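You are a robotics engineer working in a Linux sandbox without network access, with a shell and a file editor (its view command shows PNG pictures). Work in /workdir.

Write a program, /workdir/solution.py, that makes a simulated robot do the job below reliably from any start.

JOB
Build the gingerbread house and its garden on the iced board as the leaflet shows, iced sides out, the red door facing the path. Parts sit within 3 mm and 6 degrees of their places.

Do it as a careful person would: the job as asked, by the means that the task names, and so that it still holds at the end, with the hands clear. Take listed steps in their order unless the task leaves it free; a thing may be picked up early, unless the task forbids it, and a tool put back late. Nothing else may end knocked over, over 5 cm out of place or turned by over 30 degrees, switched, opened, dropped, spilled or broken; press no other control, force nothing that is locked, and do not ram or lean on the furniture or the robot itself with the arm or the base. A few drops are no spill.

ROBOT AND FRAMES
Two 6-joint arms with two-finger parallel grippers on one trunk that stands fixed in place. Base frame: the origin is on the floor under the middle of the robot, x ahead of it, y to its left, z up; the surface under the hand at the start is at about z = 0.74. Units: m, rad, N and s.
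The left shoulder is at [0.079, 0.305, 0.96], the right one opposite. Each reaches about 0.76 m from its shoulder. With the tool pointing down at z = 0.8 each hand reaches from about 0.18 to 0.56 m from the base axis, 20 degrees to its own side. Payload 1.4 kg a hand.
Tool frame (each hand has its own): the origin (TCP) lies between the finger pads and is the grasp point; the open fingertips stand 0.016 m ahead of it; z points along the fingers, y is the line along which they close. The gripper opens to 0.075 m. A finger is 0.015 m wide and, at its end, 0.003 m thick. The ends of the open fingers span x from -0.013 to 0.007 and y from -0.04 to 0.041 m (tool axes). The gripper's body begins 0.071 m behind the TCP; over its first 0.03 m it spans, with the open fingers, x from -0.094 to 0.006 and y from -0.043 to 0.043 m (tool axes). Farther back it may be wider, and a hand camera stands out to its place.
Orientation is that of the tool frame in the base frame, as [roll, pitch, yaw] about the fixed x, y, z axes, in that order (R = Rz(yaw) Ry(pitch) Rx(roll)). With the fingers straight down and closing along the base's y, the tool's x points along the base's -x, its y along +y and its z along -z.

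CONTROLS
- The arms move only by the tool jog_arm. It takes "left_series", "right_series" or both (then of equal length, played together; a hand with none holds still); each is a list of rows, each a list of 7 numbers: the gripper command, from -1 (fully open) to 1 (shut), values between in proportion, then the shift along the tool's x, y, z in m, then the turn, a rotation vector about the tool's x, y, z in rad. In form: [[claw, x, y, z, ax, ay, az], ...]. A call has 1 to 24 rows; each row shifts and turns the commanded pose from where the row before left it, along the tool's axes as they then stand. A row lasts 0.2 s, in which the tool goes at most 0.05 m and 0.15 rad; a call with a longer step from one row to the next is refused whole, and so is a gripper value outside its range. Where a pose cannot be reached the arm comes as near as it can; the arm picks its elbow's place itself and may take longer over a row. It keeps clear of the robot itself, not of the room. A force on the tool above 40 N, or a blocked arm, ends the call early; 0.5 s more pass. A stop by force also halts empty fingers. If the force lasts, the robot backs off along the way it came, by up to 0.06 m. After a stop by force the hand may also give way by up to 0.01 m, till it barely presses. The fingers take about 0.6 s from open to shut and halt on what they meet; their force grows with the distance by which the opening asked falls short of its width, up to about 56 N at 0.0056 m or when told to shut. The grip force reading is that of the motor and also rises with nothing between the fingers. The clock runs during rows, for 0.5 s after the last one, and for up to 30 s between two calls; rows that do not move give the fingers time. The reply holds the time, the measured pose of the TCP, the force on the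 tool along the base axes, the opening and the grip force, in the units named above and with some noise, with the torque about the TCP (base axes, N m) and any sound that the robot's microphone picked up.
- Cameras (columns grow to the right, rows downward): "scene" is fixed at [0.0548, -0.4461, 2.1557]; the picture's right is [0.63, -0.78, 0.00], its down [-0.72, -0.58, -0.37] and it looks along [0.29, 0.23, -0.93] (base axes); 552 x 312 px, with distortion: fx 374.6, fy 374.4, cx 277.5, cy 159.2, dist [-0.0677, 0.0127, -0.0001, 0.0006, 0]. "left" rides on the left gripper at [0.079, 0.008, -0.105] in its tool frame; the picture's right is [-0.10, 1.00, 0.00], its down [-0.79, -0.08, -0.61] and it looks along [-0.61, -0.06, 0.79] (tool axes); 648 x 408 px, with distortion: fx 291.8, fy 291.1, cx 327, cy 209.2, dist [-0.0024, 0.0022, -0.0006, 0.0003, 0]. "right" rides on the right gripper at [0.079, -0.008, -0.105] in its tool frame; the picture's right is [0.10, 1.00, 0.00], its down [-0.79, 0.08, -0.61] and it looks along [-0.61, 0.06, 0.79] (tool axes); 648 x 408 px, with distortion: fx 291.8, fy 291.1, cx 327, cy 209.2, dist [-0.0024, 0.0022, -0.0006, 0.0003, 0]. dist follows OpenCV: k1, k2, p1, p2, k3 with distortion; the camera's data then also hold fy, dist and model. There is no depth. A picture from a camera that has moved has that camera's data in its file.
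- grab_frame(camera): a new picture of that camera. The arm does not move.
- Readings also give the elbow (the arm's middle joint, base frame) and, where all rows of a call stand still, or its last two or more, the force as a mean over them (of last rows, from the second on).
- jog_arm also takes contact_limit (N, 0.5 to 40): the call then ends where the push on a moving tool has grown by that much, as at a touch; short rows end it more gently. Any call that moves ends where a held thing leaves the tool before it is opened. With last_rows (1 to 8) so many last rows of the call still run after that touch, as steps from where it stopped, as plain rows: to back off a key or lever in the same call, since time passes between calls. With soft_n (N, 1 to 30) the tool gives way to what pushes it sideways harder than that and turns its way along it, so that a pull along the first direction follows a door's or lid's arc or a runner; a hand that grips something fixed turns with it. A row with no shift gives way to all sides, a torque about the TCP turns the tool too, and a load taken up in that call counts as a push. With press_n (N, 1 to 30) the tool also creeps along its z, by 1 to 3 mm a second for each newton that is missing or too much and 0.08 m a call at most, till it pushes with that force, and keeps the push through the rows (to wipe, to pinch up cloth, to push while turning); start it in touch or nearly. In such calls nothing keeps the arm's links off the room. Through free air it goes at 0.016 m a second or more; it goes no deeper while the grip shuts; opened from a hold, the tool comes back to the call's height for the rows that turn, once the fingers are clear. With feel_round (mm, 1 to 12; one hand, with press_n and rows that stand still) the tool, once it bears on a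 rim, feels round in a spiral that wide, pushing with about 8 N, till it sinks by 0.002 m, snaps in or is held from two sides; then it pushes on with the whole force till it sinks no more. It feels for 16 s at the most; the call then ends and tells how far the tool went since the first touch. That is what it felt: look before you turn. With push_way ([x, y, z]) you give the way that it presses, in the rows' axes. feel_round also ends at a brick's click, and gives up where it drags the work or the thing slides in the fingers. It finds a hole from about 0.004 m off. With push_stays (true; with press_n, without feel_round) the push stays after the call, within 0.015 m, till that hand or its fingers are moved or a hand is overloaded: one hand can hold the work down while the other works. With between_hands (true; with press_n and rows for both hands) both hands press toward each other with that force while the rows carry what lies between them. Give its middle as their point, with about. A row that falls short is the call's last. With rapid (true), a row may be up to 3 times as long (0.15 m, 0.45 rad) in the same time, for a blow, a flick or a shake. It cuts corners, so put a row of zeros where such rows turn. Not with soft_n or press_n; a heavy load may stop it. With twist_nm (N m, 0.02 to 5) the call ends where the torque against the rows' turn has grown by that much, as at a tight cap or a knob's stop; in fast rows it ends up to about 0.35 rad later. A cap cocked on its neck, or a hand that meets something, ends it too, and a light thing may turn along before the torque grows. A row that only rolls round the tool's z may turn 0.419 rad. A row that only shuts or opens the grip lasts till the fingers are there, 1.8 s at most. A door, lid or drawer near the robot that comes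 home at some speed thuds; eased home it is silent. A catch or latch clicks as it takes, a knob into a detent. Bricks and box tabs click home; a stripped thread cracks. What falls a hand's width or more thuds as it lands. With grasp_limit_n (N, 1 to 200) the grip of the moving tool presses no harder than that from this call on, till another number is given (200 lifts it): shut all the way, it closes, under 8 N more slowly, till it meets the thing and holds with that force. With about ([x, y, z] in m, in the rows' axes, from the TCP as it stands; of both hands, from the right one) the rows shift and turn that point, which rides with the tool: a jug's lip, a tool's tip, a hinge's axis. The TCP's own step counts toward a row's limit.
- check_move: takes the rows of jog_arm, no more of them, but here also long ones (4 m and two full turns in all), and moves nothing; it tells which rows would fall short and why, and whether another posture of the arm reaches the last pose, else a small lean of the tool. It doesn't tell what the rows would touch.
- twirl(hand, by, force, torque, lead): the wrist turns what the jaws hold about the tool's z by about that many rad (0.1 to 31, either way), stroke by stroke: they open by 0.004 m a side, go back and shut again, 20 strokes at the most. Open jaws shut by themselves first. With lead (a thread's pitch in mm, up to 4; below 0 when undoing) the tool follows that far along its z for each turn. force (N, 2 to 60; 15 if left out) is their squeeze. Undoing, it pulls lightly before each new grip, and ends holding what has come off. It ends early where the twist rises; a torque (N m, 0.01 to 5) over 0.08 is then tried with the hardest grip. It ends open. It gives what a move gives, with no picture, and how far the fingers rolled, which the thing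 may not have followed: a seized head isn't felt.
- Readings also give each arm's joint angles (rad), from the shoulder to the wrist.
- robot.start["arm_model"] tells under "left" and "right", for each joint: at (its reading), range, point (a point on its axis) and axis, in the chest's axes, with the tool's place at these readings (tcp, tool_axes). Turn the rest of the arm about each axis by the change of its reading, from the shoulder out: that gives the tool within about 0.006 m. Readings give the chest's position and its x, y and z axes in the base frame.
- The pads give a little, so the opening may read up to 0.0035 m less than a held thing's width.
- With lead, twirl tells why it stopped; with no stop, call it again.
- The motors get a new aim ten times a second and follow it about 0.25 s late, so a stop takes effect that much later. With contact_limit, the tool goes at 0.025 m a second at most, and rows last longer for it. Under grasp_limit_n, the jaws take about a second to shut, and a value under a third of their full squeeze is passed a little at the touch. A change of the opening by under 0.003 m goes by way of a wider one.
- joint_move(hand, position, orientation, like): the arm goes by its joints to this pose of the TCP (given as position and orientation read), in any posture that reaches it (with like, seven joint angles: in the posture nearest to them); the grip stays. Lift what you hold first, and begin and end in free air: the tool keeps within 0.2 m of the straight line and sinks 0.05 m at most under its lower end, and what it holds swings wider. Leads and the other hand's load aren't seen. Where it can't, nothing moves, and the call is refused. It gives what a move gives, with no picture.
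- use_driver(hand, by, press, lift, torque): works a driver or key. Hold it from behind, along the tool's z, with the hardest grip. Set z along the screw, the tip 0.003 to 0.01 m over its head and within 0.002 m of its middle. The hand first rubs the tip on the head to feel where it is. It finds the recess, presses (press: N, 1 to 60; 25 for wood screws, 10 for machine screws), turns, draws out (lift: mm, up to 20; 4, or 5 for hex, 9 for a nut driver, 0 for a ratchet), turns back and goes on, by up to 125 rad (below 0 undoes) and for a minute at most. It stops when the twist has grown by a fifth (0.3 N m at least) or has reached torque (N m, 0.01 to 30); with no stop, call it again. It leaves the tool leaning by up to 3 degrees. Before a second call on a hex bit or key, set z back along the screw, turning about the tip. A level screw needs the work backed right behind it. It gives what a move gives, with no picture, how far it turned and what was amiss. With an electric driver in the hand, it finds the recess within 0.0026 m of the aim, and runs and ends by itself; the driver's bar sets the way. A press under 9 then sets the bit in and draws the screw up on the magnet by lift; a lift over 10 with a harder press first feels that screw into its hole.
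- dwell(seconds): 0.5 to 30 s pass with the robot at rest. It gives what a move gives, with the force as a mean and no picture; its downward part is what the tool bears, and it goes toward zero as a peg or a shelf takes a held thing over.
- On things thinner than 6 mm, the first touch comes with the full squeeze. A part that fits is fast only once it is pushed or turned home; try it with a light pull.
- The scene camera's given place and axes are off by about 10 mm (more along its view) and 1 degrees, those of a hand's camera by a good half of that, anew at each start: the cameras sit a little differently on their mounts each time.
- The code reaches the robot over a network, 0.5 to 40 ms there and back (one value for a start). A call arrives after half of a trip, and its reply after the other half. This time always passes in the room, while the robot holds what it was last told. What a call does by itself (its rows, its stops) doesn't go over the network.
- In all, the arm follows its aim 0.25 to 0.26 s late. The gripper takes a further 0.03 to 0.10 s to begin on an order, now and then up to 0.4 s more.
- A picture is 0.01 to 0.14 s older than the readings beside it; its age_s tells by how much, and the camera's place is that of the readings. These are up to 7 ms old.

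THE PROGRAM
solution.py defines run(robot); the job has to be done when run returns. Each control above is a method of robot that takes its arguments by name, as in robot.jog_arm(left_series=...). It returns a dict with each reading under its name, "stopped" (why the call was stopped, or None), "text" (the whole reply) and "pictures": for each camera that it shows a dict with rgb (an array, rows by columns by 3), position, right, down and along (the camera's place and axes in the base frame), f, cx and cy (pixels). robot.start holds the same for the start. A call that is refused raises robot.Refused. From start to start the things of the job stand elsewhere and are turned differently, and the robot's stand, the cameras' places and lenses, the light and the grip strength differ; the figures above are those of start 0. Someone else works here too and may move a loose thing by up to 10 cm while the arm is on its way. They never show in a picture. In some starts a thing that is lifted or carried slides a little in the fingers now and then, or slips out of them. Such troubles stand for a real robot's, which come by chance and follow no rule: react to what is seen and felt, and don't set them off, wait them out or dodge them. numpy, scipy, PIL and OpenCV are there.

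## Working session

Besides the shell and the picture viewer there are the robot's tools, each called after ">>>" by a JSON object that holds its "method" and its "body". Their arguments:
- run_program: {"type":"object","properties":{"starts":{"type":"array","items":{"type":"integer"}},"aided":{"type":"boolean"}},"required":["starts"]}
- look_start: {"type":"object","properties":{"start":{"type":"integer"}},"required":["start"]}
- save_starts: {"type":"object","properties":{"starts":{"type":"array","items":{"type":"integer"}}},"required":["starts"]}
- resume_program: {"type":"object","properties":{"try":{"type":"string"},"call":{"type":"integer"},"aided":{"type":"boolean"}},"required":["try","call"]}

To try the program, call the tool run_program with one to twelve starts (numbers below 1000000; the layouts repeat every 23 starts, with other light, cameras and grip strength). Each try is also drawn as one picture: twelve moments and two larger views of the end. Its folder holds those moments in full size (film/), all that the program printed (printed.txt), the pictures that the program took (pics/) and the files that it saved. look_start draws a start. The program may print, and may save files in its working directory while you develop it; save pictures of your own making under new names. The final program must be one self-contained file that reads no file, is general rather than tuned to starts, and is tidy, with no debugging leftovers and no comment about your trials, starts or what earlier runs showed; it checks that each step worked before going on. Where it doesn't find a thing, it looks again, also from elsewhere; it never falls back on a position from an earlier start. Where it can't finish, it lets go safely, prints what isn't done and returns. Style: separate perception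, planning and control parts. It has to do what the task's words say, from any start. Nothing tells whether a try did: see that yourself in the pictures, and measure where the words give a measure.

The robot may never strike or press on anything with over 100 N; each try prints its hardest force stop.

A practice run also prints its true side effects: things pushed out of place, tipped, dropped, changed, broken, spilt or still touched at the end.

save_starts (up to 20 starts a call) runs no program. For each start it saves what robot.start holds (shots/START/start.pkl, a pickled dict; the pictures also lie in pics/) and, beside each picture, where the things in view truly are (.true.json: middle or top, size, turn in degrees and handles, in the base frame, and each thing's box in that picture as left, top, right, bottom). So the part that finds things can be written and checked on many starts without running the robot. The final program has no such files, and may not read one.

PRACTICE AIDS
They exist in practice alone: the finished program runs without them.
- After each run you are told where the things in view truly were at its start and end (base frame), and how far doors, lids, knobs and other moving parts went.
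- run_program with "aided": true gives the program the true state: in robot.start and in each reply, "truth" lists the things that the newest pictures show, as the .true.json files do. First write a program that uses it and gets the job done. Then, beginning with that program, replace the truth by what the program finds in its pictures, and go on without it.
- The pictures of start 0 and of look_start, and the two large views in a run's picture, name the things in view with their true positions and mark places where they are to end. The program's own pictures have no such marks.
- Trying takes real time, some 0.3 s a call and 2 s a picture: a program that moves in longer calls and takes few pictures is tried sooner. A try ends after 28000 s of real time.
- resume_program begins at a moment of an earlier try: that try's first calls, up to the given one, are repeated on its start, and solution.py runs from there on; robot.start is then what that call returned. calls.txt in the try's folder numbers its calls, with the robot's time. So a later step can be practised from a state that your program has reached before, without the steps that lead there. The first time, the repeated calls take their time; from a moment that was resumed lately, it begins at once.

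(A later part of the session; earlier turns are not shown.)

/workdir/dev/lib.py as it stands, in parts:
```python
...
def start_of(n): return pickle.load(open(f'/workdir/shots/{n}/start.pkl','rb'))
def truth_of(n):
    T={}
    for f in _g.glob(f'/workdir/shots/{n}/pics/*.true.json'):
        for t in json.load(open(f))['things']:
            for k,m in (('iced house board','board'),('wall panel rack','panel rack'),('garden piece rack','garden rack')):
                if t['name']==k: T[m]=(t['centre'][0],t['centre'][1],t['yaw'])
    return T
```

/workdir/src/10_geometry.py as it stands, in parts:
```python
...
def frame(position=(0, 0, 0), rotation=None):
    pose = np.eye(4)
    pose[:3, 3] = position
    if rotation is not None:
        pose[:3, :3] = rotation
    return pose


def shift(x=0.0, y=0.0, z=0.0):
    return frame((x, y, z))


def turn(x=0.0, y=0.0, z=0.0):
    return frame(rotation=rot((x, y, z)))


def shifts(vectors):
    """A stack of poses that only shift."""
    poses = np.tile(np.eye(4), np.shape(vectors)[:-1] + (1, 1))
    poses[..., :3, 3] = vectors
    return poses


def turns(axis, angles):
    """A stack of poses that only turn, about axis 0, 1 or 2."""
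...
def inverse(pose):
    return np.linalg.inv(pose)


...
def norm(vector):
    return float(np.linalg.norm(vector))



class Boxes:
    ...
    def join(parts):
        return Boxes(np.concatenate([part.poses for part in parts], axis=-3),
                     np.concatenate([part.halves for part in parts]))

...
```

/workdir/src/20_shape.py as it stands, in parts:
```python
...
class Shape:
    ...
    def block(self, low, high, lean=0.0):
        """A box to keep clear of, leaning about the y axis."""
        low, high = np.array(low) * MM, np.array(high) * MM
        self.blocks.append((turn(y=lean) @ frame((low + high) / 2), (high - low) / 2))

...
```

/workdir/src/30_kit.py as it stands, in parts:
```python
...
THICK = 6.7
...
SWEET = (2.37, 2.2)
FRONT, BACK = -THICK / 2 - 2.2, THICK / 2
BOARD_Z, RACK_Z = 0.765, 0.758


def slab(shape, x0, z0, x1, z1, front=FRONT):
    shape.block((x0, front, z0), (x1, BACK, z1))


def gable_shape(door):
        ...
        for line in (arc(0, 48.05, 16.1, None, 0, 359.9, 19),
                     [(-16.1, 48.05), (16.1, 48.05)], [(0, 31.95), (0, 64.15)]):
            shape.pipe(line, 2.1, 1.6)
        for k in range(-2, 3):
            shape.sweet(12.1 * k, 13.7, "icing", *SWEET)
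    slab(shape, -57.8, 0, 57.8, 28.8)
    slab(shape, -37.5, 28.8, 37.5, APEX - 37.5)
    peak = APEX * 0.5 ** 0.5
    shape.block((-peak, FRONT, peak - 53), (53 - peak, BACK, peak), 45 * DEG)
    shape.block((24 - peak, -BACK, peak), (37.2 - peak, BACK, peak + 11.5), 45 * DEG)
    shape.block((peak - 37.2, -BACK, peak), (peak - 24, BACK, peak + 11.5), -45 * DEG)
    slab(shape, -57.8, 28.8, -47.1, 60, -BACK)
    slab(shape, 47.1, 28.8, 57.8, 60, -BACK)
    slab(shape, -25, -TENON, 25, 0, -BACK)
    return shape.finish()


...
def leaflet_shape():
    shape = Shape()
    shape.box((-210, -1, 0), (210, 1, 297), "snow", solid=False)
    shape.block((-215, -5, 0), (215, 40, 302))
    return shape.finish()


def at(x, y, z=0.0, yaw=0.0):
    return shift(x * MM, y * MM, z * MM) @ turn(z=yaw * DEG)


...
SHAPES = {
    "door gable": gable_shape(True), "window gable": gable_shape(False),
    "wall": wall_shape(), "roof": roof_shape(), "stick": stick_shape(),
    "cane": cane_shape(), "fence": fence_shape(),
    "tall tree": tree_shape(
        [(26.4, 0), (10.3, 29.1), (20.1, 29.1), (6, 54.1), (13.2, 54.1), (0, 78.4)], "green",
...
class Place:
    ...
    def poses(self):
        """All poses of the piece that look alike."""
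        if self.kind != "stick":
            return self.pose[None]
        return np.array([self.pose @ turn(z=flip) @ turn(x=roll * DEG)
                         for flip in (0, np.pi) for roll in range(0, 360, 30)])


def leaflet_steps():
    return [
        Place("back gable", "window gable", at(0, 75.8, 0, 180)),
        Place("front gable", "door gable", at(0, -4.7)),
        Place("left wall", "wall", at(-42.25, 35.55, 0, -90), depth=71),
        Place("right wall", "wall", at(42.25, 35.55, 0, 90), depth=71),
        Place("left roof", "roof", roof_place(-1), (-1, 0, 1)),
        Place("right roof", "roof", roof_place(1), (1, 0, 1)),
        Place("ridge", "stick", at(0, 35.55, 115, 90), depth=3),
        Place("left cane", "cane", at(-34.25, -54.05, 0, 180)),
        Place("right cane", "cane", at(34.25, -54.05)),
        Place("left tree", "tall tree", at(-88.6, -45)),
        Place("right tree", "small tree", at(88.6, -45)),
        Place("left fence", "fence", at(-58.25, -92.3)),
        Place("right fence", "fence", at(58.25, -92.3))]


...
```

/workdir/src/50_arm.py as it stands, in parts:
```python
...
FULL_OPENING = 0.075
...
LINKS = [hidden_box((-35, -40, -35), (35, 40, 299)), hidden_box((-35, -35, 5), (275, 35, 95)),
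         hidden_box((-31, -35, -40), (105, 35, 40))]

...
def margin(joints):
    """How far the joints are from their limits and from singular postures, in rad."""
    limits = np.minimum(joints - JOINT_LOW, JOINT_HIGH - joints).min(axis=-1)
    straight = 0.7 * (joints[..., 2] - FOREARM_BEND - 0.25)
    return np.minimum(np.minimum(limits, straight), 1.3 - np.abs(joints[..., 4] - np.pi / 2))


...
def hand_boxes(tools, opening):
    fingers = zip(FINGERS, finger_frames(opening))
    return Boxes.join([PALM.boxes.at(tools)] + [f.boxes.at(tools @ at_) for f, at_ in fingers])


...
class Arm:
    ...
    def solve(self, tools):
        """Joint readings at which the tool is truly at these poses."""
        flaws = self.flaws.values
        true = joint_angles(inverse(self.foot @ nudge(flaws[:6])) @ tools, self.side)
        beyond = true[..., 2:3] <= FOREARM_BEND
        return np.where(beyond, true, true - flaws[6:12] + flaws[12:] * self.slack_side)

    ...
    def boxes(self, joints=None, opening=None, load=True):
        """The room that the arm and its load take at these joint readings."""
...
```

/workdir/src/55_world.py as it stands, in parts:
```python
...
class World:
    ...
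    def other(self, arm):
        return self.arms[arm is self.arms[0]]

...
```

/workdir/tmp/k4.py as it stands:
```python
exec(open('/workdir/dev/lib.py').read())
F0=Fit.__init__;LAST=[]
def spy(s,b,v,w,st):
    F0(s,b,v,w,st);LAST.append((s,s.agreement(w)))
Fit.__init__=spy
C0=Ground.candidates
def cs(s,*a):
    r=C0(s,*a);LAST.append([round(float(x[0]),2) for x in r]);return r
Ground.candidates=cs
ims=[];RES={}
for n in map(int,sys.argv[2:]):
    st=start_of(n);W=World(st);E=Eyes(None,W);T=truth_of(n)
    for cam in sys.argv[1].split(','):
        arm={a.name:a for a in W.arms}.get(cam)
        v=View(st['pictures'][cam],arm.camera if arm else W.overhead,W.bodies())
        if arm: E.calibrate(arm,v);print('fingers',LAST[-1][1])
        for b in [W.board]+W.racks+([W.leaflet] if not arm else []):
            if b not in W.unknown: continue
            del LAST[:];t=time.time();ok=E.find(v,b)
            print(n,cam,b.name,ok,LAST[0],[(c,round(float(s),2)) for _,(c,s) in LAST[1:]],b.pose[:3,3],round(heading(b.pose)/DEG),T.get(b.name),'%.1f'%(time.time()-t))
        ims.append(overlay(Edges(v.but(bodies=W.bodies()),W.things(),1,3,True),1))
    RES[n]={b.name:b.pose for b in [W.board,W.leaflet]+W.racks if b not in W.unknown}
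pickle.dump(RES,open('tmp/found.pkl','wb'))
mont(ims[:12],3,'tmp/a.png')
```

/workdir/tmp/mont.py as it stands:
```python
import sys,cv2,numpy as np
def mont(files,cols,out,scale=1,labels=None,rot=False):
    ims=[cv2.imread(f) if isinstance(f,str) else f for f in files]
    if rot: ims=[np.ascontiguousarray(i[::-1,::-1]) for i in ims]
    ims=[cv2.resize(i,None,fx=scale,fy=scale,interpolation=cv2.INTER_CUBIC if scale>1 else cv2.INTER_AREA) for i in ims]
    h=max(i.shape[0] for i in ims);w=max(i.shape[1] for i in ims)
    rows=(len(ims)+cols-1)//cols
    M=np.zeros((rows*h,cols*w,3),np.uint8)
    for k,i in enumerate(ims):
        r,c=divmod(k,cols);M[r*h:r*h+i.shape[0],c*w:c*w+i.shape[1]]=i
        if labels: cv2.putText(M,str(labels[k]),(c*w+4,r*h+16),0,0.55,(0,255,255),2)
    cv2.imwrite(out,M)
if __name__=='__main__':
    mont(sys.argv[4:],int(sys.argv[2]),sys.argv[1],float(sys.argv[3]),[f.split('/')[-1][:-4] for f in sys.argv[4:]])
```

View /workdir/tmp/a.png

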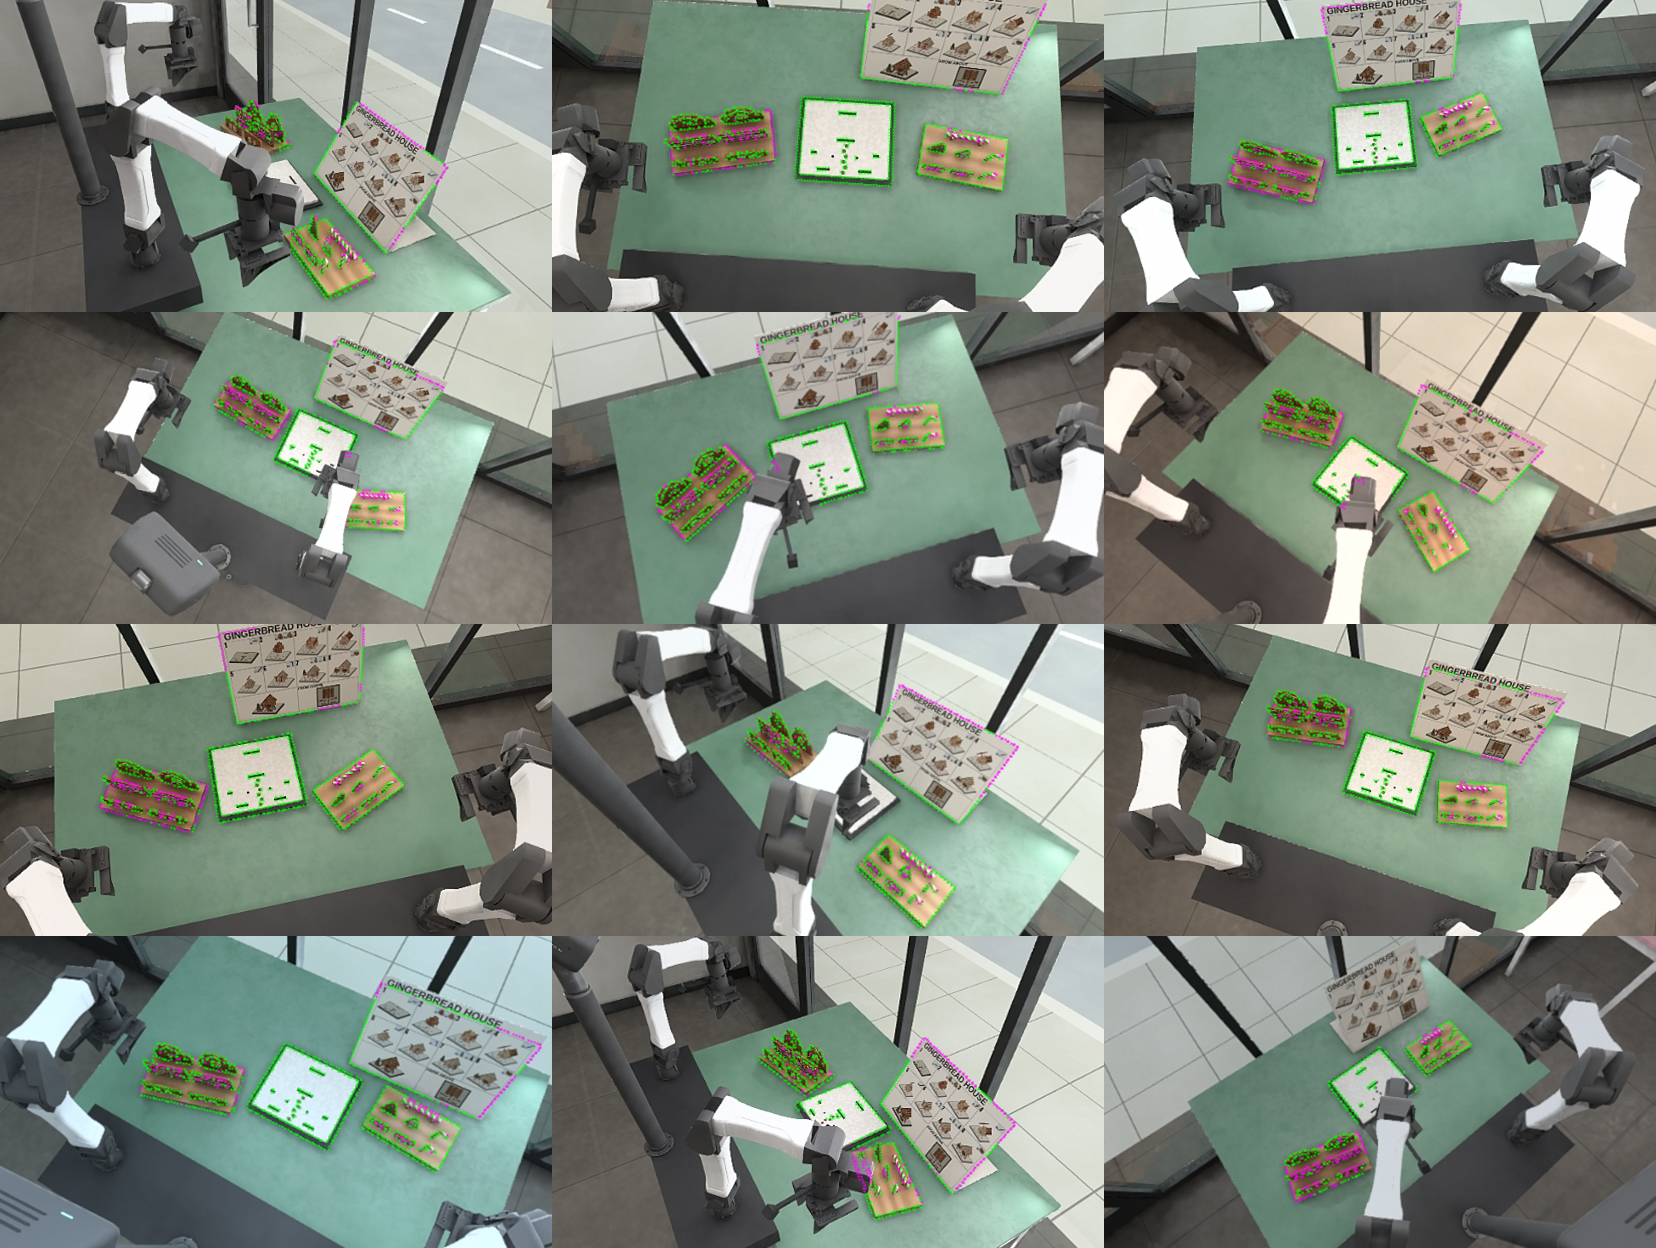

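```bash
cd /workdir; sed -i 's/shape.box((-210, -1, 0), (210, 1, 297), "snow", solid=False)/shape.box((-200, -1, 0), (200, 1, 286), "snow", solid=False)/; s/shape.block((-215, -5, 0), (215, 40, 302))/shape.block((-210, -5, 0), (210, 40, 296))/' src/30_kit.py
sed -i 's/hidden_box((-31, -35, -40), (105, 35, 40))/hidden_box((-31, -35, -40), (105, 35, 80))/' src/50_arm.py
cat > src/60_plan.py <<'E'


# ============================================================================
# Planning: grasps, handovers, paths and points of view
# ============================================================================

STAND_OFF = 0.045     # a grasp is approached from this far back along the fingers
SPARE = 0.016         # by this much the fingers open wider than what they take
LIFT = 0.025          # a piece is drawn this far out of its rack
HOVER = 0.006         # the gap over its place at which a piece is lined up


class Grasps:
    """Tool poses in a piece's frame, with the widths gripped and a cost for each."""

    def __init__(self, poses, widths, costs):
        self.poses, self.widths, self.costs = map(np.asarray, (poses, widths, costs))
        self.openings = np.minimum(self.widths + SPARE, FULL_OPENING)

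    def __getitem__(self, index):
        return Grasps(self.poses[index], self.widths[index], self.costs[index])

    def __len__(self):
        return len(self.costs)

    def plus(self, costs):
        return Grasps(self.poses, self.widths, self.costs + costs)

    def best(self, count):
        """The cheapest ones, thinned out so that they differ."""
        rank, chosen = self.costs.copy(), []
        marks = np.c_[self.poses[:, :3, 3] / 0.02, self.poses[:, :3, 2] / 0.4, self.poses[:, :3, 1]]
        while len(chosen) < count and np.isfinite(rank).any():
            chosen.append(rank.argmin())
            rank += np.exp(-np.sum((marks - marks[chosen[-1]]) ** 2, axis=1))
            rank[chosen[-1]] = np.inf
        return self[np.array(chosen, int)]


def both_ways(tip, closing, along, width, cost):
    """The two tool poses that put the fingertips at a point, given in millimetres."""
    return [(frame((tip - 16 * along) * MM, np.c_[np.cross(y, along), y, along]), width * MM, cost)
            for y in (closing, -closing)]


def pinches(shape):
    """Grasps on a biscuit's two faces, from every side."""
    mask = np.zeros((500, 500), np.uint8)
    cv2.fillPoly(mask, [np.rint(loop + 250).astype(np.int32) for loop in shape.loops], 1)
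    z, x = np.argwhere(mask).mean(axis=0) - 250
    middle, grasps = np.array([x, 0, z]), []

    def inside(points):
        return mask[tuple(np.rint(points[..., [2, 0]].T + 250).astype(int))]

    for angle, aside in itertools.product(np.arange(0, 360, 15) * DEG, range(-63, 64, 7)):
        along = np.array([np.sin(angle), 0, -np.cos(angle)])
        side = np.cross((0, 1, 0), along)
        line = middle + aside * side + np.outer(np.arange(-90, 90), along)
        hits = inside(line)
        for depth in (14, 22, 30) if hits.any() else ():
            tip = line[hits.argmax()] + depth * along
            pad = tip + np.array([a * side - b * along for a in range(-6, 7, 2) for b in range(1, 20, 2)])
            cover = inside(pad).mean()
            if cover > 0.55 and inside(tip - 2 * along):
                cost = 2 * (1 - cover) + (norm(tip - 8 * along - middle) / 60) ** 2
                grasps += both_ways(tip, np.array([0.0, 1, 0]), along, THICK, cost)
    return grasps


def clasps(centre, closing, width, cost, depths=(3, 10)):
    """Grasps across a piece at one spot, from all round the line of closing."""
    closing = np.array(closing, float) / norm(closing)
    first = np.cross(closing, (0, 1, 0) if abs(closing[1]) < 0.99 else (1, 0, 0))
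    grasps = []
    for angle, depth in itertools.product(np.arange(0, 360, 15) * DEG, depths):
        along = rot(angle * closing) @ first / norm(first)
        grasps += both_ways(centre + depth * along, closing, along, width, cost + 2.5 / depth)
    return grasps


def grasp_set(kind):
    shape, level, upright = SHAPES[kind], (1, 0, 0), (0, 0, 1)
    grasps = pinches(shape) if shape.loops else []
    if "gable" in kind:
        grasps += clasps((0, 0, 90.5), level, 67, 1.5) + clasps((0, 0, -5.5), level, 50, 2.5)
    elif kind == "wall":
        for x in (-20, 0, 20):
            grasps += clasps((x, 0, 29), upright, 58, 2)
    elif kind == "fence":
        grasps += clasps((0, 0, 14), level, 60, 1.2)
    elif "tree" in kind:
        grasps += clasps((0, 0, -5.5), level, 16, 2)
        grasps += clasps(*(((0, 0, 29.5), level, 40) if "tall" in kind else ((0, 0, 21.8), level, 31.6)), 2.5)
    elif kind == "cane":
        for z, angle in itertools.product((12, 26, 40), np.arange(0, 180, 22.5) * DEG):
            grasps += clasps((0, 0, z), (np.sin(angle), np.cos(angle), 0), 7.7, 0.5, (9,))
        grasps += clasps((6, 0, 58), (0, 1, 0), 7.7, 0, (12,))
    elif kind == "stick":
        for x, angle in itertools.product((-44, -22, 0, 22, 44), np.arange(0, 180, 30) * DEG):
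            grasps += clasps((x, 0, 0), (0, np.cos(angle), np.sin(angle)), 10.8, (x / 45) ** 2, (3.5, 9))
    grasps = Grasps(*zip(*grasps))
    return grasps[hand_boxes(grasps.poses, grasps.openings).gap(shape.boxes) > 0.0015]


def penalty(value, least, ample):
    """A cost that is small for an ample value, and grows without bound towards the least."""
    return np.where(value > least, ((ample - least) / np.maximum(value - least, 1e-9)) ** 1.5 / 4, np.inf)


def posture_cost(arm, tools):
    return penalty(margin(arm.solve(tools)), 0.0, 0.2)


def station_cost(arm, piece, grasps, rise, obstacles):
    """The cost of taking or leaving a piece at a pose, by each grasp."""
    tools = piece @ grasps.poses
    stops = np.stack([tools, tools @ shift(z=-STAND_OFF), shifts(rise) @ tools])
    costs = posture_cost(arm, stops).max(axis=0)
    able = np.flatnonzero(costs < 20)
    costs[costs >= 20] = np.inf
    if len(able):
        gaps = arm.boxes(arm.solve(stops[:, able]), grasps.openings[able], load=False).gap(obstacles, 0.015)
        costs[able] += penalty(gaps.min(axis=0), 0.0, 0.006)
    return costs


def meeting_cost(first, second):
    """For each pair of grasps, the cost of two hands holding one piece by them."""
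    costs = np.empty((len(first), len(second)))
    for i, (pose, opening) in enumerate(zip(first.poses, first.openings)):
        back = np.array([np.eye(4), shift(z=0.025)])[:, None]
        others = back @ inverse(pose) @ second.poses @ inverse(back)
        gaps = hand_boxes(others, second.openings).gap(hand_boxes(np.eye(4), opening), 0.025)
        costs[i] = penalty(gaps.min(axis=0), 0.003, 0.016)
    return costs


class Route:
    """How a piece gets to its place: the hands in turn, each with its grasp."""

    def __init__(self, piece, cost, holds):
        self.piece, self.cost, self.holds = piece, cost, holds


class Planner:
    HANDOVER = 4.0

    def __init__(self, world):
        self.world = world
        self.grasps = {kind: grasp_set(kind) for kind in SHAPES}
        self.turnings = np.tile(np.eye(4), (700, 1, 1))
        self.turnings[:, :3, :3] = Rotation.random(700, random_state=1).as_matrix()

    def takes(self, arm, piece):
        """The piece's grasps, with the cost of taking it from where it is."""
        grasps = self.grasps[piece.name]
        return grasps.plus(station_cost(arm, piece.pose, grasps, (0, 0, LIFT),
                                        self.world.obstacles([piece])))

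    def leaves(self, arm, place, grasps):
        """For each grasp, the cost of putting a piece in its place, and the pose it then has."""
        board, obstacles = self.world.board.pose, self.world.obstacles()
        rise = board[:3, :3] @ place.way * (place.depth + HOVER)
        poses = place.poses()
        costs = np.array([station_cost(arm, board @ pose, grasps, rise, obstacles) for pose in poses])
        return costs.min(axis=0), poses[costs.argmin(axis=0)]

    def meeting_poses(self, piece, middle):
        """Poses of the piece in the free air before the board."""
        centre = piece.shape.centres.mean(axis=0)
        return shifts(middle) @ self.turnings @ shifts(-centre)

    def handover_costs(self, piece, giver, given, taken):
        """For each pair of grasps, the cost of passing the piece from one to the other."""
        poses = self.meeting_poses(piece, (0.36, 0, 0.93))[:, None]
        giving = posture_cost(giver, poses @ given.poses).astype(np.float32)
        taking = posture_cost(self.world.other(giver), poses @ taken.poses).astype(np.float32)
        postures = np.array([(column[:, None] + taking).min(axis=0) for column in giving.T])
        return self.HANDOVER + postures + meeting_cost(given, taken)

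    def route(self, piece, place, starts):
        """The cheapest route from any of the first holds, given as arms with their grasps."""
        grasps = self.grasps[piece.name]
        routes = [Route(piece, np.inf, [])]
        for arm, first in starts:
            first = first[np.isfinite(first.costs)]
            if len(first):
                costs = first.costs + self.leaves(arm, place, first)[0]
                routes.append(Route(piece, costs.min(), [(arm, first[costs.argmin()])]))
        if min(route.cost for route in routes) > self.HANDOVER + 3:
            lasts = {arm: grasps.plus(self.leaves(arm, place, grasps)[0]).best(60) for arm in self.world.arms}
            for count in (1, 2):
                if min(route.cost for route in routes) > count * (self.HANDOVER + 2) + 1:
                    routes += [self.relay(piece, arm, [first.best(60)] + [grasps.best(120)] * (count - 1)
                                          + [lasts[self.world.other(arm) if count == 1 else arm]])
                               for arm, first in starts]
        return min(routes, key=lambda route: route.cost)

    def relay(self, piece, arm, stages):
        """The cheapest chain of grasps, one from each stage, with the hands taking turns."""
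        if not all(map(len, stages)):
            return Route(piece, np.inf, [])
        costs, chains = stages[0].costs, [[(arm, grasp)] for grasp in stages[0]]
        for given, taken in zip(stages, stages[1:]):
            totals = costs[:, None] + self.handover_costs(piece, arm, given, taken) + taken.costs
            arm, costs = self.world.other(arm), totals.min(axis=0)
            chains = [chains[i] + [(arm, grasp)] for i, grasp in zip(totals.argmin(axis=0), taken)]
        return Route(piece, costs.min(), chains[costs.argmin()])
E
cat > dev/layouts.py <<'E'
BOARDS={}
def true_world(n):
    st=start_of(n);W=World(st);T=truth_of(n);F=pickle.load(open('/workdir/tmp/found_all.pkl','rb'))[n]
    for r in W.racks: x,y,a=T[r.name];r.local=shift(x,y,RACK_Z)@turn(z=a*DEG)
    err=np.mean([F[r.name][:2,3]-r.local[:2,3] for r in W.racks if r.name in F],axis=0)
    if 'board' in T: b=T['board'][:2]
    else:
        b=F['board'][:2,3]-err if 'board' in F else np.array([0.555,-0.05])
        b=(0.505+round((b[0]-0.505)/0.05)*0.05,round(b[1]/0.05)*0.05)
    W.board.local=shift(*b,BOARD_Z)@FACING
    W.unknown=[]
    if 'leaflet' in F: W.leaflet.local=shift(*(-err),0)@F['leaflet']
    else: W.unknown=[W.leaflet]
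    return W
E
python3 tmp/k4.py scene $(seq 0 22) | grep False; cp tmp/found.pkl tmp/found_all.pkl
cat > tmp/k5.py <<'E'
exec(open('/workdir/dev/lib.py').read());exec(open('/workdir/dev/layouts.py').read())
def desc(a,g):
    P=g.poses;return '%s(w%.0f at %.0f,%.0f z%s y%s)'%(a.name[0],g.widths*1e3,P[0,3]*1e3,P[2,3]*1e3,np.round(P[:3,2],1).tolist(),np.round(P[:3,1],1).tolist())
PL=None
for n in map(int,sys.argv[2:]):
    W=true_world(n);t=time.time()
    if PL is None: PL=Planner(W);print({k:len(g) for k,g in PL.grasps.items()},time.time()-t)
    PL.world=W;line=[]
    for pl in W.places:
        t=time.time()
        R=min((PL.route(p,pl,[(a,PL.takes(a,p)) for a in W.arms]) for p in W.pieces if p.name==pl.kind and p.parent is not W.board),key=lambda r:r.cost)
        if sys.argv[1]=='v': print('  %-12s %.1f %.1fs'%(pl.name,R.cost,time.time()-t),*[desc(*h) for h in R.holds])
        line.append('%s%.0f'%(''.join(a.name[0] for a,_ in R.holds).upper(),R.cost))
        R.piece.parent=W.board;R.piece.local=pl.pose
    print(n,W.board.pose[:2,3],*['%-6s'%l for l in line],flush=True)
E
python3 tmp/k5.py v 2 3
```

```text
1 scene board False [0.78, 0.77, 0.77] [(240, 0.3), (165, 0.28), (162, 0.3)] [0.5   0.    0.765] -90 None 1.3
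8 scene board False [0.8, 0.78, 0.75] [(237, 0.36), (193, 0.26), (123, 0.2)] [0.5   0.    0.765] -90 (0.505, 0.0, -90.0) 1.3
10 scene garden rack False [0.84, 0.66, 0.65] [(71, 0.83), (181, 0.17), (180, 0.21)] [0.5   0.    0.758] -90 (0.386, -0.346, -94.0) 1.3
15 scene panel rack False [0.93, 0.93, 0.82] [(257, 0.42), (255, 0.43), (209, 0.28)] [0.5   0.    0.758] -90 (0.388, 0.287, -82.0) 1.4
20 scene panel rack False [0.95, 0.95, 0.87] [(249, 0.41), (249, 0.41), (255, 0.37)] [0.5   0.    0.758] -90 (0.561, 0.231, -100.0) 1.4
21 scene panel rack False [0.95, 0.94, 0.82] [(215, 0.38), (221, 0.41), (298, 0.22)] [0.5   0.    0.758] -90 (0.368, 0.279, -109.0) 1.5
{'door gable': 2043, 'window gable': 2043, 'wall': 1938, 'roof': 2326, 'stick': 2688, 'cane': 790, 'fence': 1036, 'tall tree': 1050, 'small tree': 770} 2.7336695194244385
  back gable   7.1 1.0s l(w7 at -1,99 z[0.3, 0.0, -1.0] y[0.0, 1.0, 0.0]) r(w7 at -46,18 z[0.9, 0.0, -0.5] y[0.0, 1.0, 0.0])
  front gable  0.6 0.0s l(w7 at -28,48 z[0.7, 0.0, -0.7] y[0.0, 1.0, 0.0])
  left wall    7.2 1.2s l(w7 at -52,52 z[0.7, 0.0, -0.7] y[-0.0, -1.0, -0.0]) r(w7 at -7,60 z[-0.5, 0.0, -0.9] y[-0.0, -1.0, -0.0])
  right wall   10.9 1.1s r(w7 at 18,49 z[-0.7, 0.0, -0.7] y[-0.0, -1.0, -0.0]) l(w7 at -19,3 z[1.0, 0.0, 0.3] y[0.0, 1.0, 0.0]) r(w7 at 7,60 z[0.5, 0.0, -0.9] y[0.0, 1.0, 0.0])
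  left roof    5.7 2.2s l(w7 at -52,46 z[0.7, 0.0, -0.7] y[-0.0, -1.0, -0.0]) r(w7 at -5,78 z[-0.7, 0.0, -0.7] y[-0.0, -1.0, -0.0])
  right roof   6.9 0.1s l(w7 at -64,58 z[0.7, 0.0, -0.7] y[-0.0, -1.0, -0.0])
  ridge        2.6 0.1s r(w11 at -25,12 z[0.3, 0.0, -1.0] y[0.0, 1.0, 0.0])
  left cane    2.6 0.0s r(w8 at 6,62 z[0.0, 0.0, -1.0] y[0.0, 1.0, 0.0])
  right cane   2.7 0.0s r(w8 at 6,62 z[0.0, 0.0, -1.0] y[0.0, 1.0, 0.0])
  left tree    0.5 0.1s r(w7 at 1,56 z[-0.3, 0.0, -1.0] y[-0.0, -1.0, -0.0])
  right tree   0.4 0.0s r(w7 at 4,33 z[-0.3, 0.0, -1.0] y[0.0, 1.0, 0.0])
  left fence   1.2 0.1s r(w7 at -21,25 z[0.0, 0.0, -1.0] y[-0.0, -1.0, -0.0])
  right fence  0.7 0.1s r(w7 at 21,25 z[0.0, 0.0, -1.0] y[0.0, 1.0, 0.0])
2 [ 0.505 -0.1  ] LR7    L1     LR7    RLR11  LR6    L7     R3     R3     R3     R0     R0     R1     R1    
  back gable   9.9 0.2s l(w7 at 59,50 z[-0.7, 0.0, -0.7] y[0.0, 1.0, 0.0]) r(w67 at 0,94 z[0.0, -1.0, -0.3] y[1.0, 0.0, 0.0])
  front gable  2.0 0.0s l(w67 at 0,94 z[0.0, 0.9, -0.5] y[-1.0, -0.0, -0.0])
  left wall    inf 0.4s
  right wall   inf 0.2s
  left roof    1.4 1.2s r(w7 at -12,85 z[-0.9, 0.0, -0.5] y[-0.0, -1.0, -0.0])
  right roof   8.2 0.2s l(w7 at 1,74 z[-0.3, 0.0, -1.0] y[-0.0, -1.0, -0.0]) r(w7 at -64,58 z[1.0, 0.0, -0.0] y[0.0, 1.0, 0.0])
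  ridge        inf 2.8s
  left cane    inf 0.3s
  right cane   11.3 0.7s r(w8 at 5,62 z[0.3, 0.0, -1.0] y[-0.0, -1.0, -0.0]) l(w8 at -0,14 z[0.0, -1.0, -0.3] y[-1.0, -0.0, -0.0]) r(w8 at 9,61 z[-0.7, 0.0, -0.7] y[-0.0, -1.0, -0.0])
  left tree    10.7 2.6s r(w7 at -1,57 z[0.3, 0.0, -1.0] y[0.0, 1.0, 0.0]) l(w7 at -4,5 z[-0.9, 0.0, 0.5] y[-0.0, -1.0, -0.0]) r(w7 at 6,72 z[-0.7, 0.0, -0.7] y[-0.0, -1.0, -0.0])
  right tree   10.0 2.3s r(w7 at -0,44 z[0.0, 0.0, -1.0] y[-0.0, -1.0, -0.0]) l(w7 at 4,-6 z[-0.7, 0.0, 0.7] y[-0.0, -1.0, -0.0]) r(w7 at 1,48 z[-0.3, 0.0, -1.0] y[0.0, 1.0, 0.0])
  left fence   2.2 0.1s r(w7 at 27,30 z[-0.3, 0.0, -1.0] y[-0.0, -1.0, -0.0])
  right fence  1.5 0.0s r(w7 at 0,27 z[0.0, 0.0, -1.0] y[-0.0, -1.0, -0.0])
3 [0.555 0.   ] LR10   L2     inf    inf    R1     LR8    inf    inf    RLR11  RLR11  RLR10  R2     R2    
```

```bash
cd /workdir; python3 - <<'E'
s=open('src/60_plan.py').read()
s=s.replace('''SPARE = 0.016         # by this much the fingers open wider than what they take
''','''SPARE = 0.014         # by this much the fingers open wider than what they take
LEEWAY = 0.007        # and by this much when they let go
''')
s=s.replace("def station_cost(arm, piece, grasps, rise, obstacles):","def station_cost(arm, piece, grasps, spare, rise, obstacles):")
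s=s.replace('''        gaps = arm.boxes(arm.solve(stops[:, able]), grasps.openings[able], load=False).gap(obstacles, 0.015)
''','''        openings = np.minimum(grasps.widths[able] + spare, FULL_OPENING)
        gaps = arm.boxes(arm.solve(stops[:, able]), openings, load=False).gap(obstacles, 0.015)
''')
s=s.replace("piece.pose, grasps, (0, 0, LIFT),","piece.pose, grasps, SPARE, (0, 0, LIFT),")
s=s.replace("board @ pose, grasps, rise, obstacles)","board @ pose, grasps, LEEWAY, rise, obstacles)")
open('src/60_plan.py','w').write(s)
E
cat > tmp/k6.py <<'E'
exec(open('/workdir/dev/lib.py').read());exec(open('/workdir/dev/layouts.py').read())
PL=None
for n in map(int,sys.argv[1:]):
    W=true_world(n)
    if PL is None: PL=Planner(W)
    PL.world=W;line=[]
    for pl in W.places:
        P=[p for p in W.pieces if p.name==pl.kind and p.parent is not W.board]
        tk=[min(PL.takes(a,p).costs.min() for a in W.arms) for p in P];p=P[np.argmin(tk)];g=PL.grasps[p.name]
        lv=min((g.costs+PL.leaves(a,pl,g)[0]).min() for a in W.arms)
        line.append('%4.1f/%-4.1f'%(min(tk),lv));p.parent=W.board;p.local=pl.pose
    print('%2d'%n,W.board.pose[:2,3],*line,flush=True)
E
python3 tmp/k6.py $(seq 0 22)
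```

```text
 0 [ 0.505 -0.15 ]  0.3/1.8   1.8/0.3   0.2/0.9   0.2/0.9   0.4/0.3   0.4/3.5   0.8/inf   0.3/0.5   0.3/0.5   0.1/0.1   0.1/0.2   0.3/0.3   0.3/0.3 
 1 [ 0.555 -0.05 ]  1.8/1.8   1.8/0.3   0.2/inf   0.2/1.3   0.5/0.3   0.4/3.3   1.4/inf   0.3/0.6   0.4/0.6   0.2/0.1   0.1/0.2   0.3/0.3   0.3/0.3 
 2 [ 0.505 -0.1  ]  0.4/0.7   0.4/0.3   0.1/0.9   0.1/0.9   0.3/0.3   0.3/3.4   0.8/inf   0.3/0.5   0.3/0.5   0.2/0.1   0.1/0.2   0.3/0.3   0.3/0.3 
 3 [0.555 0.   ]  0.3/1.9   0.3/0.3   0.1/inf   0.1/inf   0.3/0.4   0.3/3.8   inf/inf   0.3/0.6   0.6/0.6   0.2/0.2   0.2/0.3   0.3/0.3   0.3/0.3 
 4 [ 0.505 -0.15 ]  0.8/1.8   1.8/0.3   0.2/0.9   0.2/0.9   0.5/0.3   0.6/3.5   0.8/inf   0.3/0.5   0.3/0.5   0.1/0.1   0.1/0.2   0.3/0.3   0.3/0.3 
 5 [0.505 0.   ]  0.8/0.4   0.4/0.3   0.2/1.0   0.2/1.0   0.3/0.3   0.3/7.6   inf/inf   0.3/0.6   0.5/0.6   0.2/0.2   0.2/0.2   0.3/0.3   0.3/0.3 
 6 [0.505 0.   ]  1.8/0.4   1.8/0.3   0.2/1.0   0.2/1.0   0.4/0.3   0.4/7.6   0.9/inf   0.3/0.6   0.3/0.6   0.1/0.2   0.1/0.4   0.3/0.3   0.3/0.3 
 7 [0.555 0.05 ]  0.3/1.8   0.3/0.3   0.1/1.3   0.2/inf   0.3/0.4   0.3/3.3   0.8/inf   0.3/0.6   0.3/0.6   0.1/0.2   0.1/0.2   0.3/0.3   0.3/0.3 
 8 [0.505 0.   ]  0.4/0.4   0.4/0.3   0.1/1.0   0.1/1.0   0.3/0.3   0.3/7.6   0.8/inf   0.3/0.6   0.3/0.7   0.1/0.2   0.1/0.2   0.3/0.3   0.3/0.3 
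 9 [0.505 0.   ]  1.8/0.4   1.8/0.3   0.2/1.0   0.2/1.0   inf/0.3   inf/7.6   0.8/inf   0.3/0.6   0.3/1.0   0.1/0.2   0.1/0.2   0.3/0.3   0.3/0.3 
10 [ 0.505 -0.05 ]  1.8/0.4   1.8/0.3   0.2/1.3   0.2/0.9   1.2/0.3   inf/3.7   0.8/inf   0.3/0.6   0.3/0.6   0.1/0.1   0.1/0.2   0.3/0.3   0.3/0.3 
11 [0.505 0.05 ]  0.7/0.5   0.3/0.3   0.2/0.9   0.2/1.3   0.3/0.3   0.3/3.5   0.8/inf   0.3/0.6   0.3/0.8   0.2/0.2   0.2/0.3   0.3/0.3   0.3/0.3 
12 [ 0.505 -0.05 ]  0.3/0.5   0.3/0.3   0.1/1.3   0.2/0.9   0.2/0.3   0.2/3.7   inf/inf   0.4/0.6   0.7/0.6   0.4/0.1   0.5/0.2   0.3/0.3   0.3/0.3 
13 [ 0.505 -0.05 ]  0.4/0.4   0.3/0.3   0.1/1.3   0.1/0.9   0.3/0.3   0.3/3.7   0.8/inf   0.3/0.6   0.3/0.6   0.2/0.1   0.1/0.2   0.3/0.3   0.3/0.3 
14 [ 0.505 -0.05 ]  0.3/0.4   0.3/0.3   0.1/1.3   0.1/0.9   0.2/0.3   0.2/3.7   0.8/inf   0.3/0.6   0.3/0.6   0.1/0.1   0.1/0.2   0.3/0.3   0.3/0.3 
15 [ 0.505 -0.05 ]  0.4/0.4   0.4/0.3   0.1/1.3   0.1/0.9   0.2/0.3   0.2/3.7   0.8/inf   0.3/0.6   0.3/0.6   0.2/0.1   0.1/0.2   0.3/0.3   0.3/0.3 
16 [ 0.555 -0.15 ]  0.3/1.8   0.4/0.3   0.2/1.1   0.2/0.9   0.3/0.3   0.3/3.3   1.0/inf   0.3/0.5   0.4/0.5   0.1/0.2   0.1/0.2   0.3/0.3   0.3/0.3 
17 [ 0.555 -0.1  ]  0.8/1.8   0.3/0.3   0.1/inf   0.2/1.0   0.3/0.3   0.3/3.2   inf/inf   0.4/0.5   0.5/0.5   0.2/0.2   0.3/0.2   0.3/0.3   0.3/0.3 
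18 [ 0.505 -0.05 ]  0.6/0.5   0.3/0.3   0.1/1.3   0.2/0.9   0.3/0.3   0.3/3.7   0.9/inf   0.3/0.6   0.3/0.6   0.1/0.1   0.1/0.2   0.3/0.3   0.3/0.3 
19 [ 0.555 -0.05 ]  0.2/1.8   0.3/0.3   0.1/inf   0.1/1.3   0.2/0.3   0.3/3.3   2.7/inf   0.3/0.6   0.4/0.6   0.2/0.1   0.2/0.2   0.3/0.3   0.3/0.3 
20 [ 0.505 -0.1  ]  1.1/0.7   1.8/0.3   0.2/0.9   0.2/0.9   0.7/0.3   0.7/3.4   0.8/inf   0.3/0.5   0.3/0.5   0.1/0.1   0.1/0.2   0.3/0.3   0.3/0.3 
21 [ 0.505 -0.05 ]  0.2/0.5   0.3/0.3   0.1/1.3   0.2/0.9   0.2/0.3   0.2/3.7   1.0/inf   0.3/0.6   0.3/0.6   0.1/0.1   0.1/0.2   0.3/0.3   0.3/0.3 
22 [ 0.505 -0.1  ]  0.4/0.7   0.3/0.3   0.1/0.9   0.1/0.9   0.2/0.3   0.3/3.4   7.5/inf   0.3/0.5   0.4/0.5   0.1/0.1   0.2/0.2   0.3/0.3   0.3/0.3 
```

```bash
cd /workdir; python3 - <<'E'
s=open('src/60_plan.py').read()
s=s.replace("for depth in (14, 22, 30) if","for depth in (9.5, 15, 22, 30) if")
s=s.replace("if cover > 0.55 and inside(tip - 2 * along):","if cover > 0.35 and inside(tip - 2 * along):")
s=s.replace("cost = 2 * (1 - cover) + (norm","cost = 5 * (1 - cover) ** 2 + (norm")
s=s.replace('''itertools.product((-44, -22, 0, 22, 44), np.arange(0, 180, 30) * DEG):
            grasps += clasps((x, 0, 0), (0, np.cos(angle), np.sin(angle)), 10.8, (x / 45) ** 2, (3.5, 9))''','''itertools.product((-40, -20, 0, 20, 40), np.arange(0, 180, 15) * DEG):
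            grasps += clasps((x, 0, 0), (0, np.cos(angle), np.sin(angle)), 10.8, (x / 45) ** 2, (4,))''')
open('src/60_plan.py','w').write(s)
s=open('src/30_kit.py').read()
s=s.replace("FRONT, BACK = -THICK / 2 - 2.2, THICK / 2\n","")
s=s.replace('''def slab(shape, x0, z0, x1, z1, front=FRONT):
    shape.block((x0, front, z0), (x1, BACK, z1))''','''def slab(shape, x0, z0, x1, z1, lean=0.0):
    shape.block((x0, -THICK / 2, z0), (x1, THICK / 2, z1), lean * DEG)''')
s=s.replace('''    shape.block((-peak, FRONT, peak - 53), (53 - peak, BACK, peak), 45 * DEG)
    shape.block((24 - peak, -BACK, peak), (37.2 - peak, BACK, peak + 11.5), 45 * DEG)
    shape.block((peak - 37.2, -BACK, peak), (peak - 24, BACK, peak + 11.5), -45 * DEG)
''','''    slab(shape, -peak, peak - 53, 53 - peak, peak, 45)
    slab(shape, 24 - peak, peak, 37.2 - peak, peak + 11.5, 45)
    slab(shape, peak - 37.2, peak, peak - 24, peak + 11.5, -45)
''')
s=s.replace(", -BACK)",")").replace("range(0, 360, 30)])","range(0, 360, 15)])").replace("at(0, 35.55, 115, 90)","at(0, 35.55, 117, 90)")
open('src/30_kit.py','w').write(s)
E
time python3 tmp/k6.py 0 1 3 5 7 9 10 12 16 17 22;python3 tmp/k5.py v 3 0
```

```text
 0 [ 0.505 -0.15 ]  0.3/1.8   1.8/0.3   0.1/0.9   0.1/0.9   0.4/0.3   0.4/2.1   0.8/2.1   0.3/0.5   0.3/0.5   0.1/0.1   0.1/0.1   0.2/0.3   0.2/0.3 
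 1 [ 0.555 -0.05 ]  1.8/1.8   1.8/0.3   0.2/2.6   0.2/1.3   0.5/0.3   0.4/2.0   1.3/3.2   0.3/0.6   0.4/0.6   0.2/0.1   0.1/0.2   0.2/0.3   0.2/0.3 
 3 [0.555 0.   ]  0.3/1.9   0.3/0.3   0.1/2.4   0.1/2.4   0.3/0.4   0.3/2.4   4.4/3.3   0.3/0.6   0.5/0.6   0.2/0.1   0.2/0.3   0.2/0.3   0.2/0.3 
 5 [0.505 0.   ]  0.8/0.4   0.4/0.3   0.1/1.0   0.1/1.0   0.3/0.3   0.3/2.5   4.2/3.4   0.3/0.6   0.5/0.6   0.2/0.1   0.2/0.2   0.2/0.3   0.2/0.3 
 7 [0.555 0.05 ]  0.3/1.8   0.3/0.3   0.1/1.3   0.1/2.6   0.3/0.4   0.3/2.0   0.8/3.2   0.3/0.6   0.3/0.6   0.1/0.1   0.1/0.2   0.2/0.3   0.2/0.3 
 9 [0.505 0.   ]  1.8/0.4   1.8/0.3   0.2/1.0   0.2/1.0   inf/0.3   inf/2.5   0.9/3.4   0.3/0.6   0.3/0.7   0.1/0.1   0.1/0.2   0.2/0.3   0.2/0.3 
10 [ 0.505 -0.05 ]  1.8/0.4   1.8/0.3   0.2/1.3   0.2/0.9   1.2/0.3   inf/2.3   0.9/3.2   0.3/0.6   0.3/0.6   0.1/0.1   0.1/0.2   0.2/0.3   0.2/0.3 
12 [ 0.505 -0.05 ]  0.3/0.5   0.3/0.3   0.1/1.3   0.1/0.9   0.2/0.3   0.2/2.3   4.3/3.2   0.4/0.6   0.7/0.6   0.4/0.1   0.4/0.2   0.2/0.3   0.2/0.3 
16 [ 0.555 -0.15 ]  0.3/1.8   0.4/0.3   0.1/1.1   0.1/0.9   0.3/0.3   0.3/2.0   1.0/3.2   0.3/0.5   0.4/0.5   0.1/0.2   0.1/0.1   0.2/0.3   0.2/0.3 
17 [ 0.555 -0.1  ]  0.8/1.8   0.3/0.3   0.1/2.3   0.1/1.0   0.3/0.3   0.3/1.9   4.2/3.2   0.4/0.5   0.5/0.5   0.2/0.1   0.2/0.2   0.2/0.3   0.2/0.3 
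22 [ 0.505 -0.1  ]  0.4/0.7   0.3/0.3   0.1/0.9   0.1/0.9   0.2/0.3   0.3/2.0   4.2/2.3   0.3/0.5   0.4/0.5   0.1/0.1   0.2/0.2   0.2/0.3   0.3/0.3 
{'door gable': 2920, 'window gable': 2920, 'wall': 2696, 'roof': 3182, 'stick': 2736, 'cane': 786, 'fence': 1436, 'tall tree': 1508, 'small tree': 1106} 3.807445526123047
  back gable   9.7 0.4s l(w7 at 59,49 z[-0.7, 0.0, -0.7] y[0.0, 1.0, 0.0]) r(w67 at 0,94 z[0.0, -1.0, -0.3] y[1.0, 0.0, 0.0])
  front gable  2.0 0.1s l(w67 at 0,94 z[0.0, 0.9, -0.5] y[-1.0, -0.0, -0.0])
  left wall    2.5 0.3s l(w7 at -17,63 z[-0.7, 0.0, -0.7] y[-0.0, -1.0, -0.0])
  right wall   8.8 0.3s l(w7 at 52,52 z[-0.7, 0.0, -0.7] y[0.0, 1.0, 0.0]) r(w7 at 17,63 z[0.7, 0.0, -0.7] y[0.0, 1.0, 0.0])
  left roof    1.3 1.7s r(w7 at -12,85 z[-0.9, 0.0, -0.5] y[-0.0, -1.0, -0.0])
  right roof   6.9 0.3s l(w7 at 1,74 z[-0.3, 0.0, -1.0] y[-0.0, -1.0, -0.0]) r(w7 at -63,58 z[1.0, 0.0, -0.0] y[0.0, 1.0, 0.0])
  ridge        12.2 5.8s r(w11 at -23,11 z[0.3, 0.2, -0.9] y[0.0, 1.0, 0.3]) l(w11 at 32,0 z[-1.0, 0.0, 0.0] y[-0.0, -0.9, -0.5])
  left cane    12.6 1.8s r(w8 at 5,62 z[0.3, 0.0, -1.0] y[0.0, 1.0, 0.0]) l(w8 at 2,8 z[-0.3, -0.8, 0.5] y[-0.9, 0.4, -0.0]) r(w8 at -6,44 z[0.8, -0.3, -0.5] y[0.4, 0.9, 0.0])
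  right cane   10.5 0.9s r(w8 at 5,62 z[0.3, 0.0, -1.0] y[-0.0, -1.0, -0.0]) l(w8 at -0,14 z[0.0, -1.0, -0.3] y[-1.0, -0.0, -0.0]) r(w8 at 9,60 z[-0.9, 0.0, -0.5] y[-0.0, -1.0, -0.0])
  left tree    10.7 3.5s r(w7 at -1,57 z[0.3, 0.0, -1.0] y[0.0, 1.0, 0.0]) l(w7 at -17,6 z[1.0, 0.0, -0.0] y[0.0, 1.0, 0.0]) r(w7 at 5,71 z[-0.7, 0.0, -0.7] y[-0.0, -1.0, -0.0])
  right tree   9.9 3.4s r(w7 at -0,44 z[0.0, 0.0, -1.0] y[-0.0, -1.0, -0.0]) l(w7 at -9,-3 z[1.0, 0.0, -0.0] y[-0.0, -1.0, -0.0]) r(w7 at 3,41 z[-0.7, 0.0, -0.7] y[-0.0, -1.0, -0.0])
  left fence   1.3 0.1s r(w7 at 27,29 z[-0.3, 0.0, -1.0] y[-0.0, -1.0, -0.0])
  right fence  1.2 0.1s r(w7 at 0,31 z[0.0, 0.0, -1.0] y[-0.0, -1.0, -0.0])
3 [0.555 0.   ] LR10   L2     L3     LR9    R1     LR7    RL12   RLR13  RLR10  RLR11  RLR10  R1     R1    
  back gable   11.0 1.9s r(w7 at 26,63 z[-0.9, 0.0, -0.5] y[-0.0, -1.0, -0.0]) l(w7 at 20,10 z[-0.7, 0.0, 0.7] y[-0.0, -1.0, -0.0]) r(w67 at 0,94 z[0.0, -0.9, -0.5] y[1.0, 0.0, 0.0])
  front gable  2.0 0.0s l(w67 at 0,94 z[0.0, 0.9, -0.5] y[-1.0, -0.0, -0.0])
  left wall    2.5 0.7s r(w7 at -17,63 z[-0.7, 0.0, -0.7] y[-0.0, -1.0, -0.0])
  right wall   7.3 0.5s l(w7 at 49,59 z[-0.7, 0.0, -0.7] y[0.0, 1.0, 0.0]) r(w7 at 3,53 z[0.5, 0.0, -0.9] y[0.0, 1.0, 0.0])
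  left roof    1.2 1.5s r(w7 at -12,85 z[-0.9, 0.0, -0.5] y[-0.0, -1.0, -0.0])
  right roof   7.2 0.3s l(w7 at 1,74 z[-0.3, 0.0, -1.0] y[0.0, 1.0, 0.0]) r(w7 at -68,47 z[1.0, 0.0, -0.3] y[0.0, 1.0, 0.0])
  ridge        2.3 0.1s r(w11 at -23,12 z[0.3, 0.0, -1.0] y[0.0, 1.0, 0.0])
  left cane    0.9 0.0s r(w8 at 6,62 z[0.0, 0.0, -1.0] y[0.0, 1.0, 0.0])
  right cane   0.7 0.0s r(w8 at 7,62 z[-0.3, 0.0, -1.0] y[0.0, 1.0, 0.0])
  left tree    0.4 0.1s r(w7 at 1,56 z[-0.3, 0.0, -1.0] y[-0.0, -1.0, -0.0])
  right tree   0.2 0.1s r(w7 at 4,33 z[-0.3, 0.0, -1.0] y[0.0, 1.0, 0.0])
  left fence   0.5 0.2s r(w7 at -21,25 z[0.0, 0.0, -1.0] y[-0.0, -1.0, -0.0])
  right fence  0.5 0.1s r(w7 at 1,27 z[-0.5, 0.0, -0.9] y[0.0, 1.0, 0.0])
0 [ 0.505 -0.15 ] RLR11  L2     R2     LR7    R1     LR7    R2     R1     R1     R0     R0     R1     R0    
real	1m11.573s
user	1m7.018s
sys	0m4.238s
```

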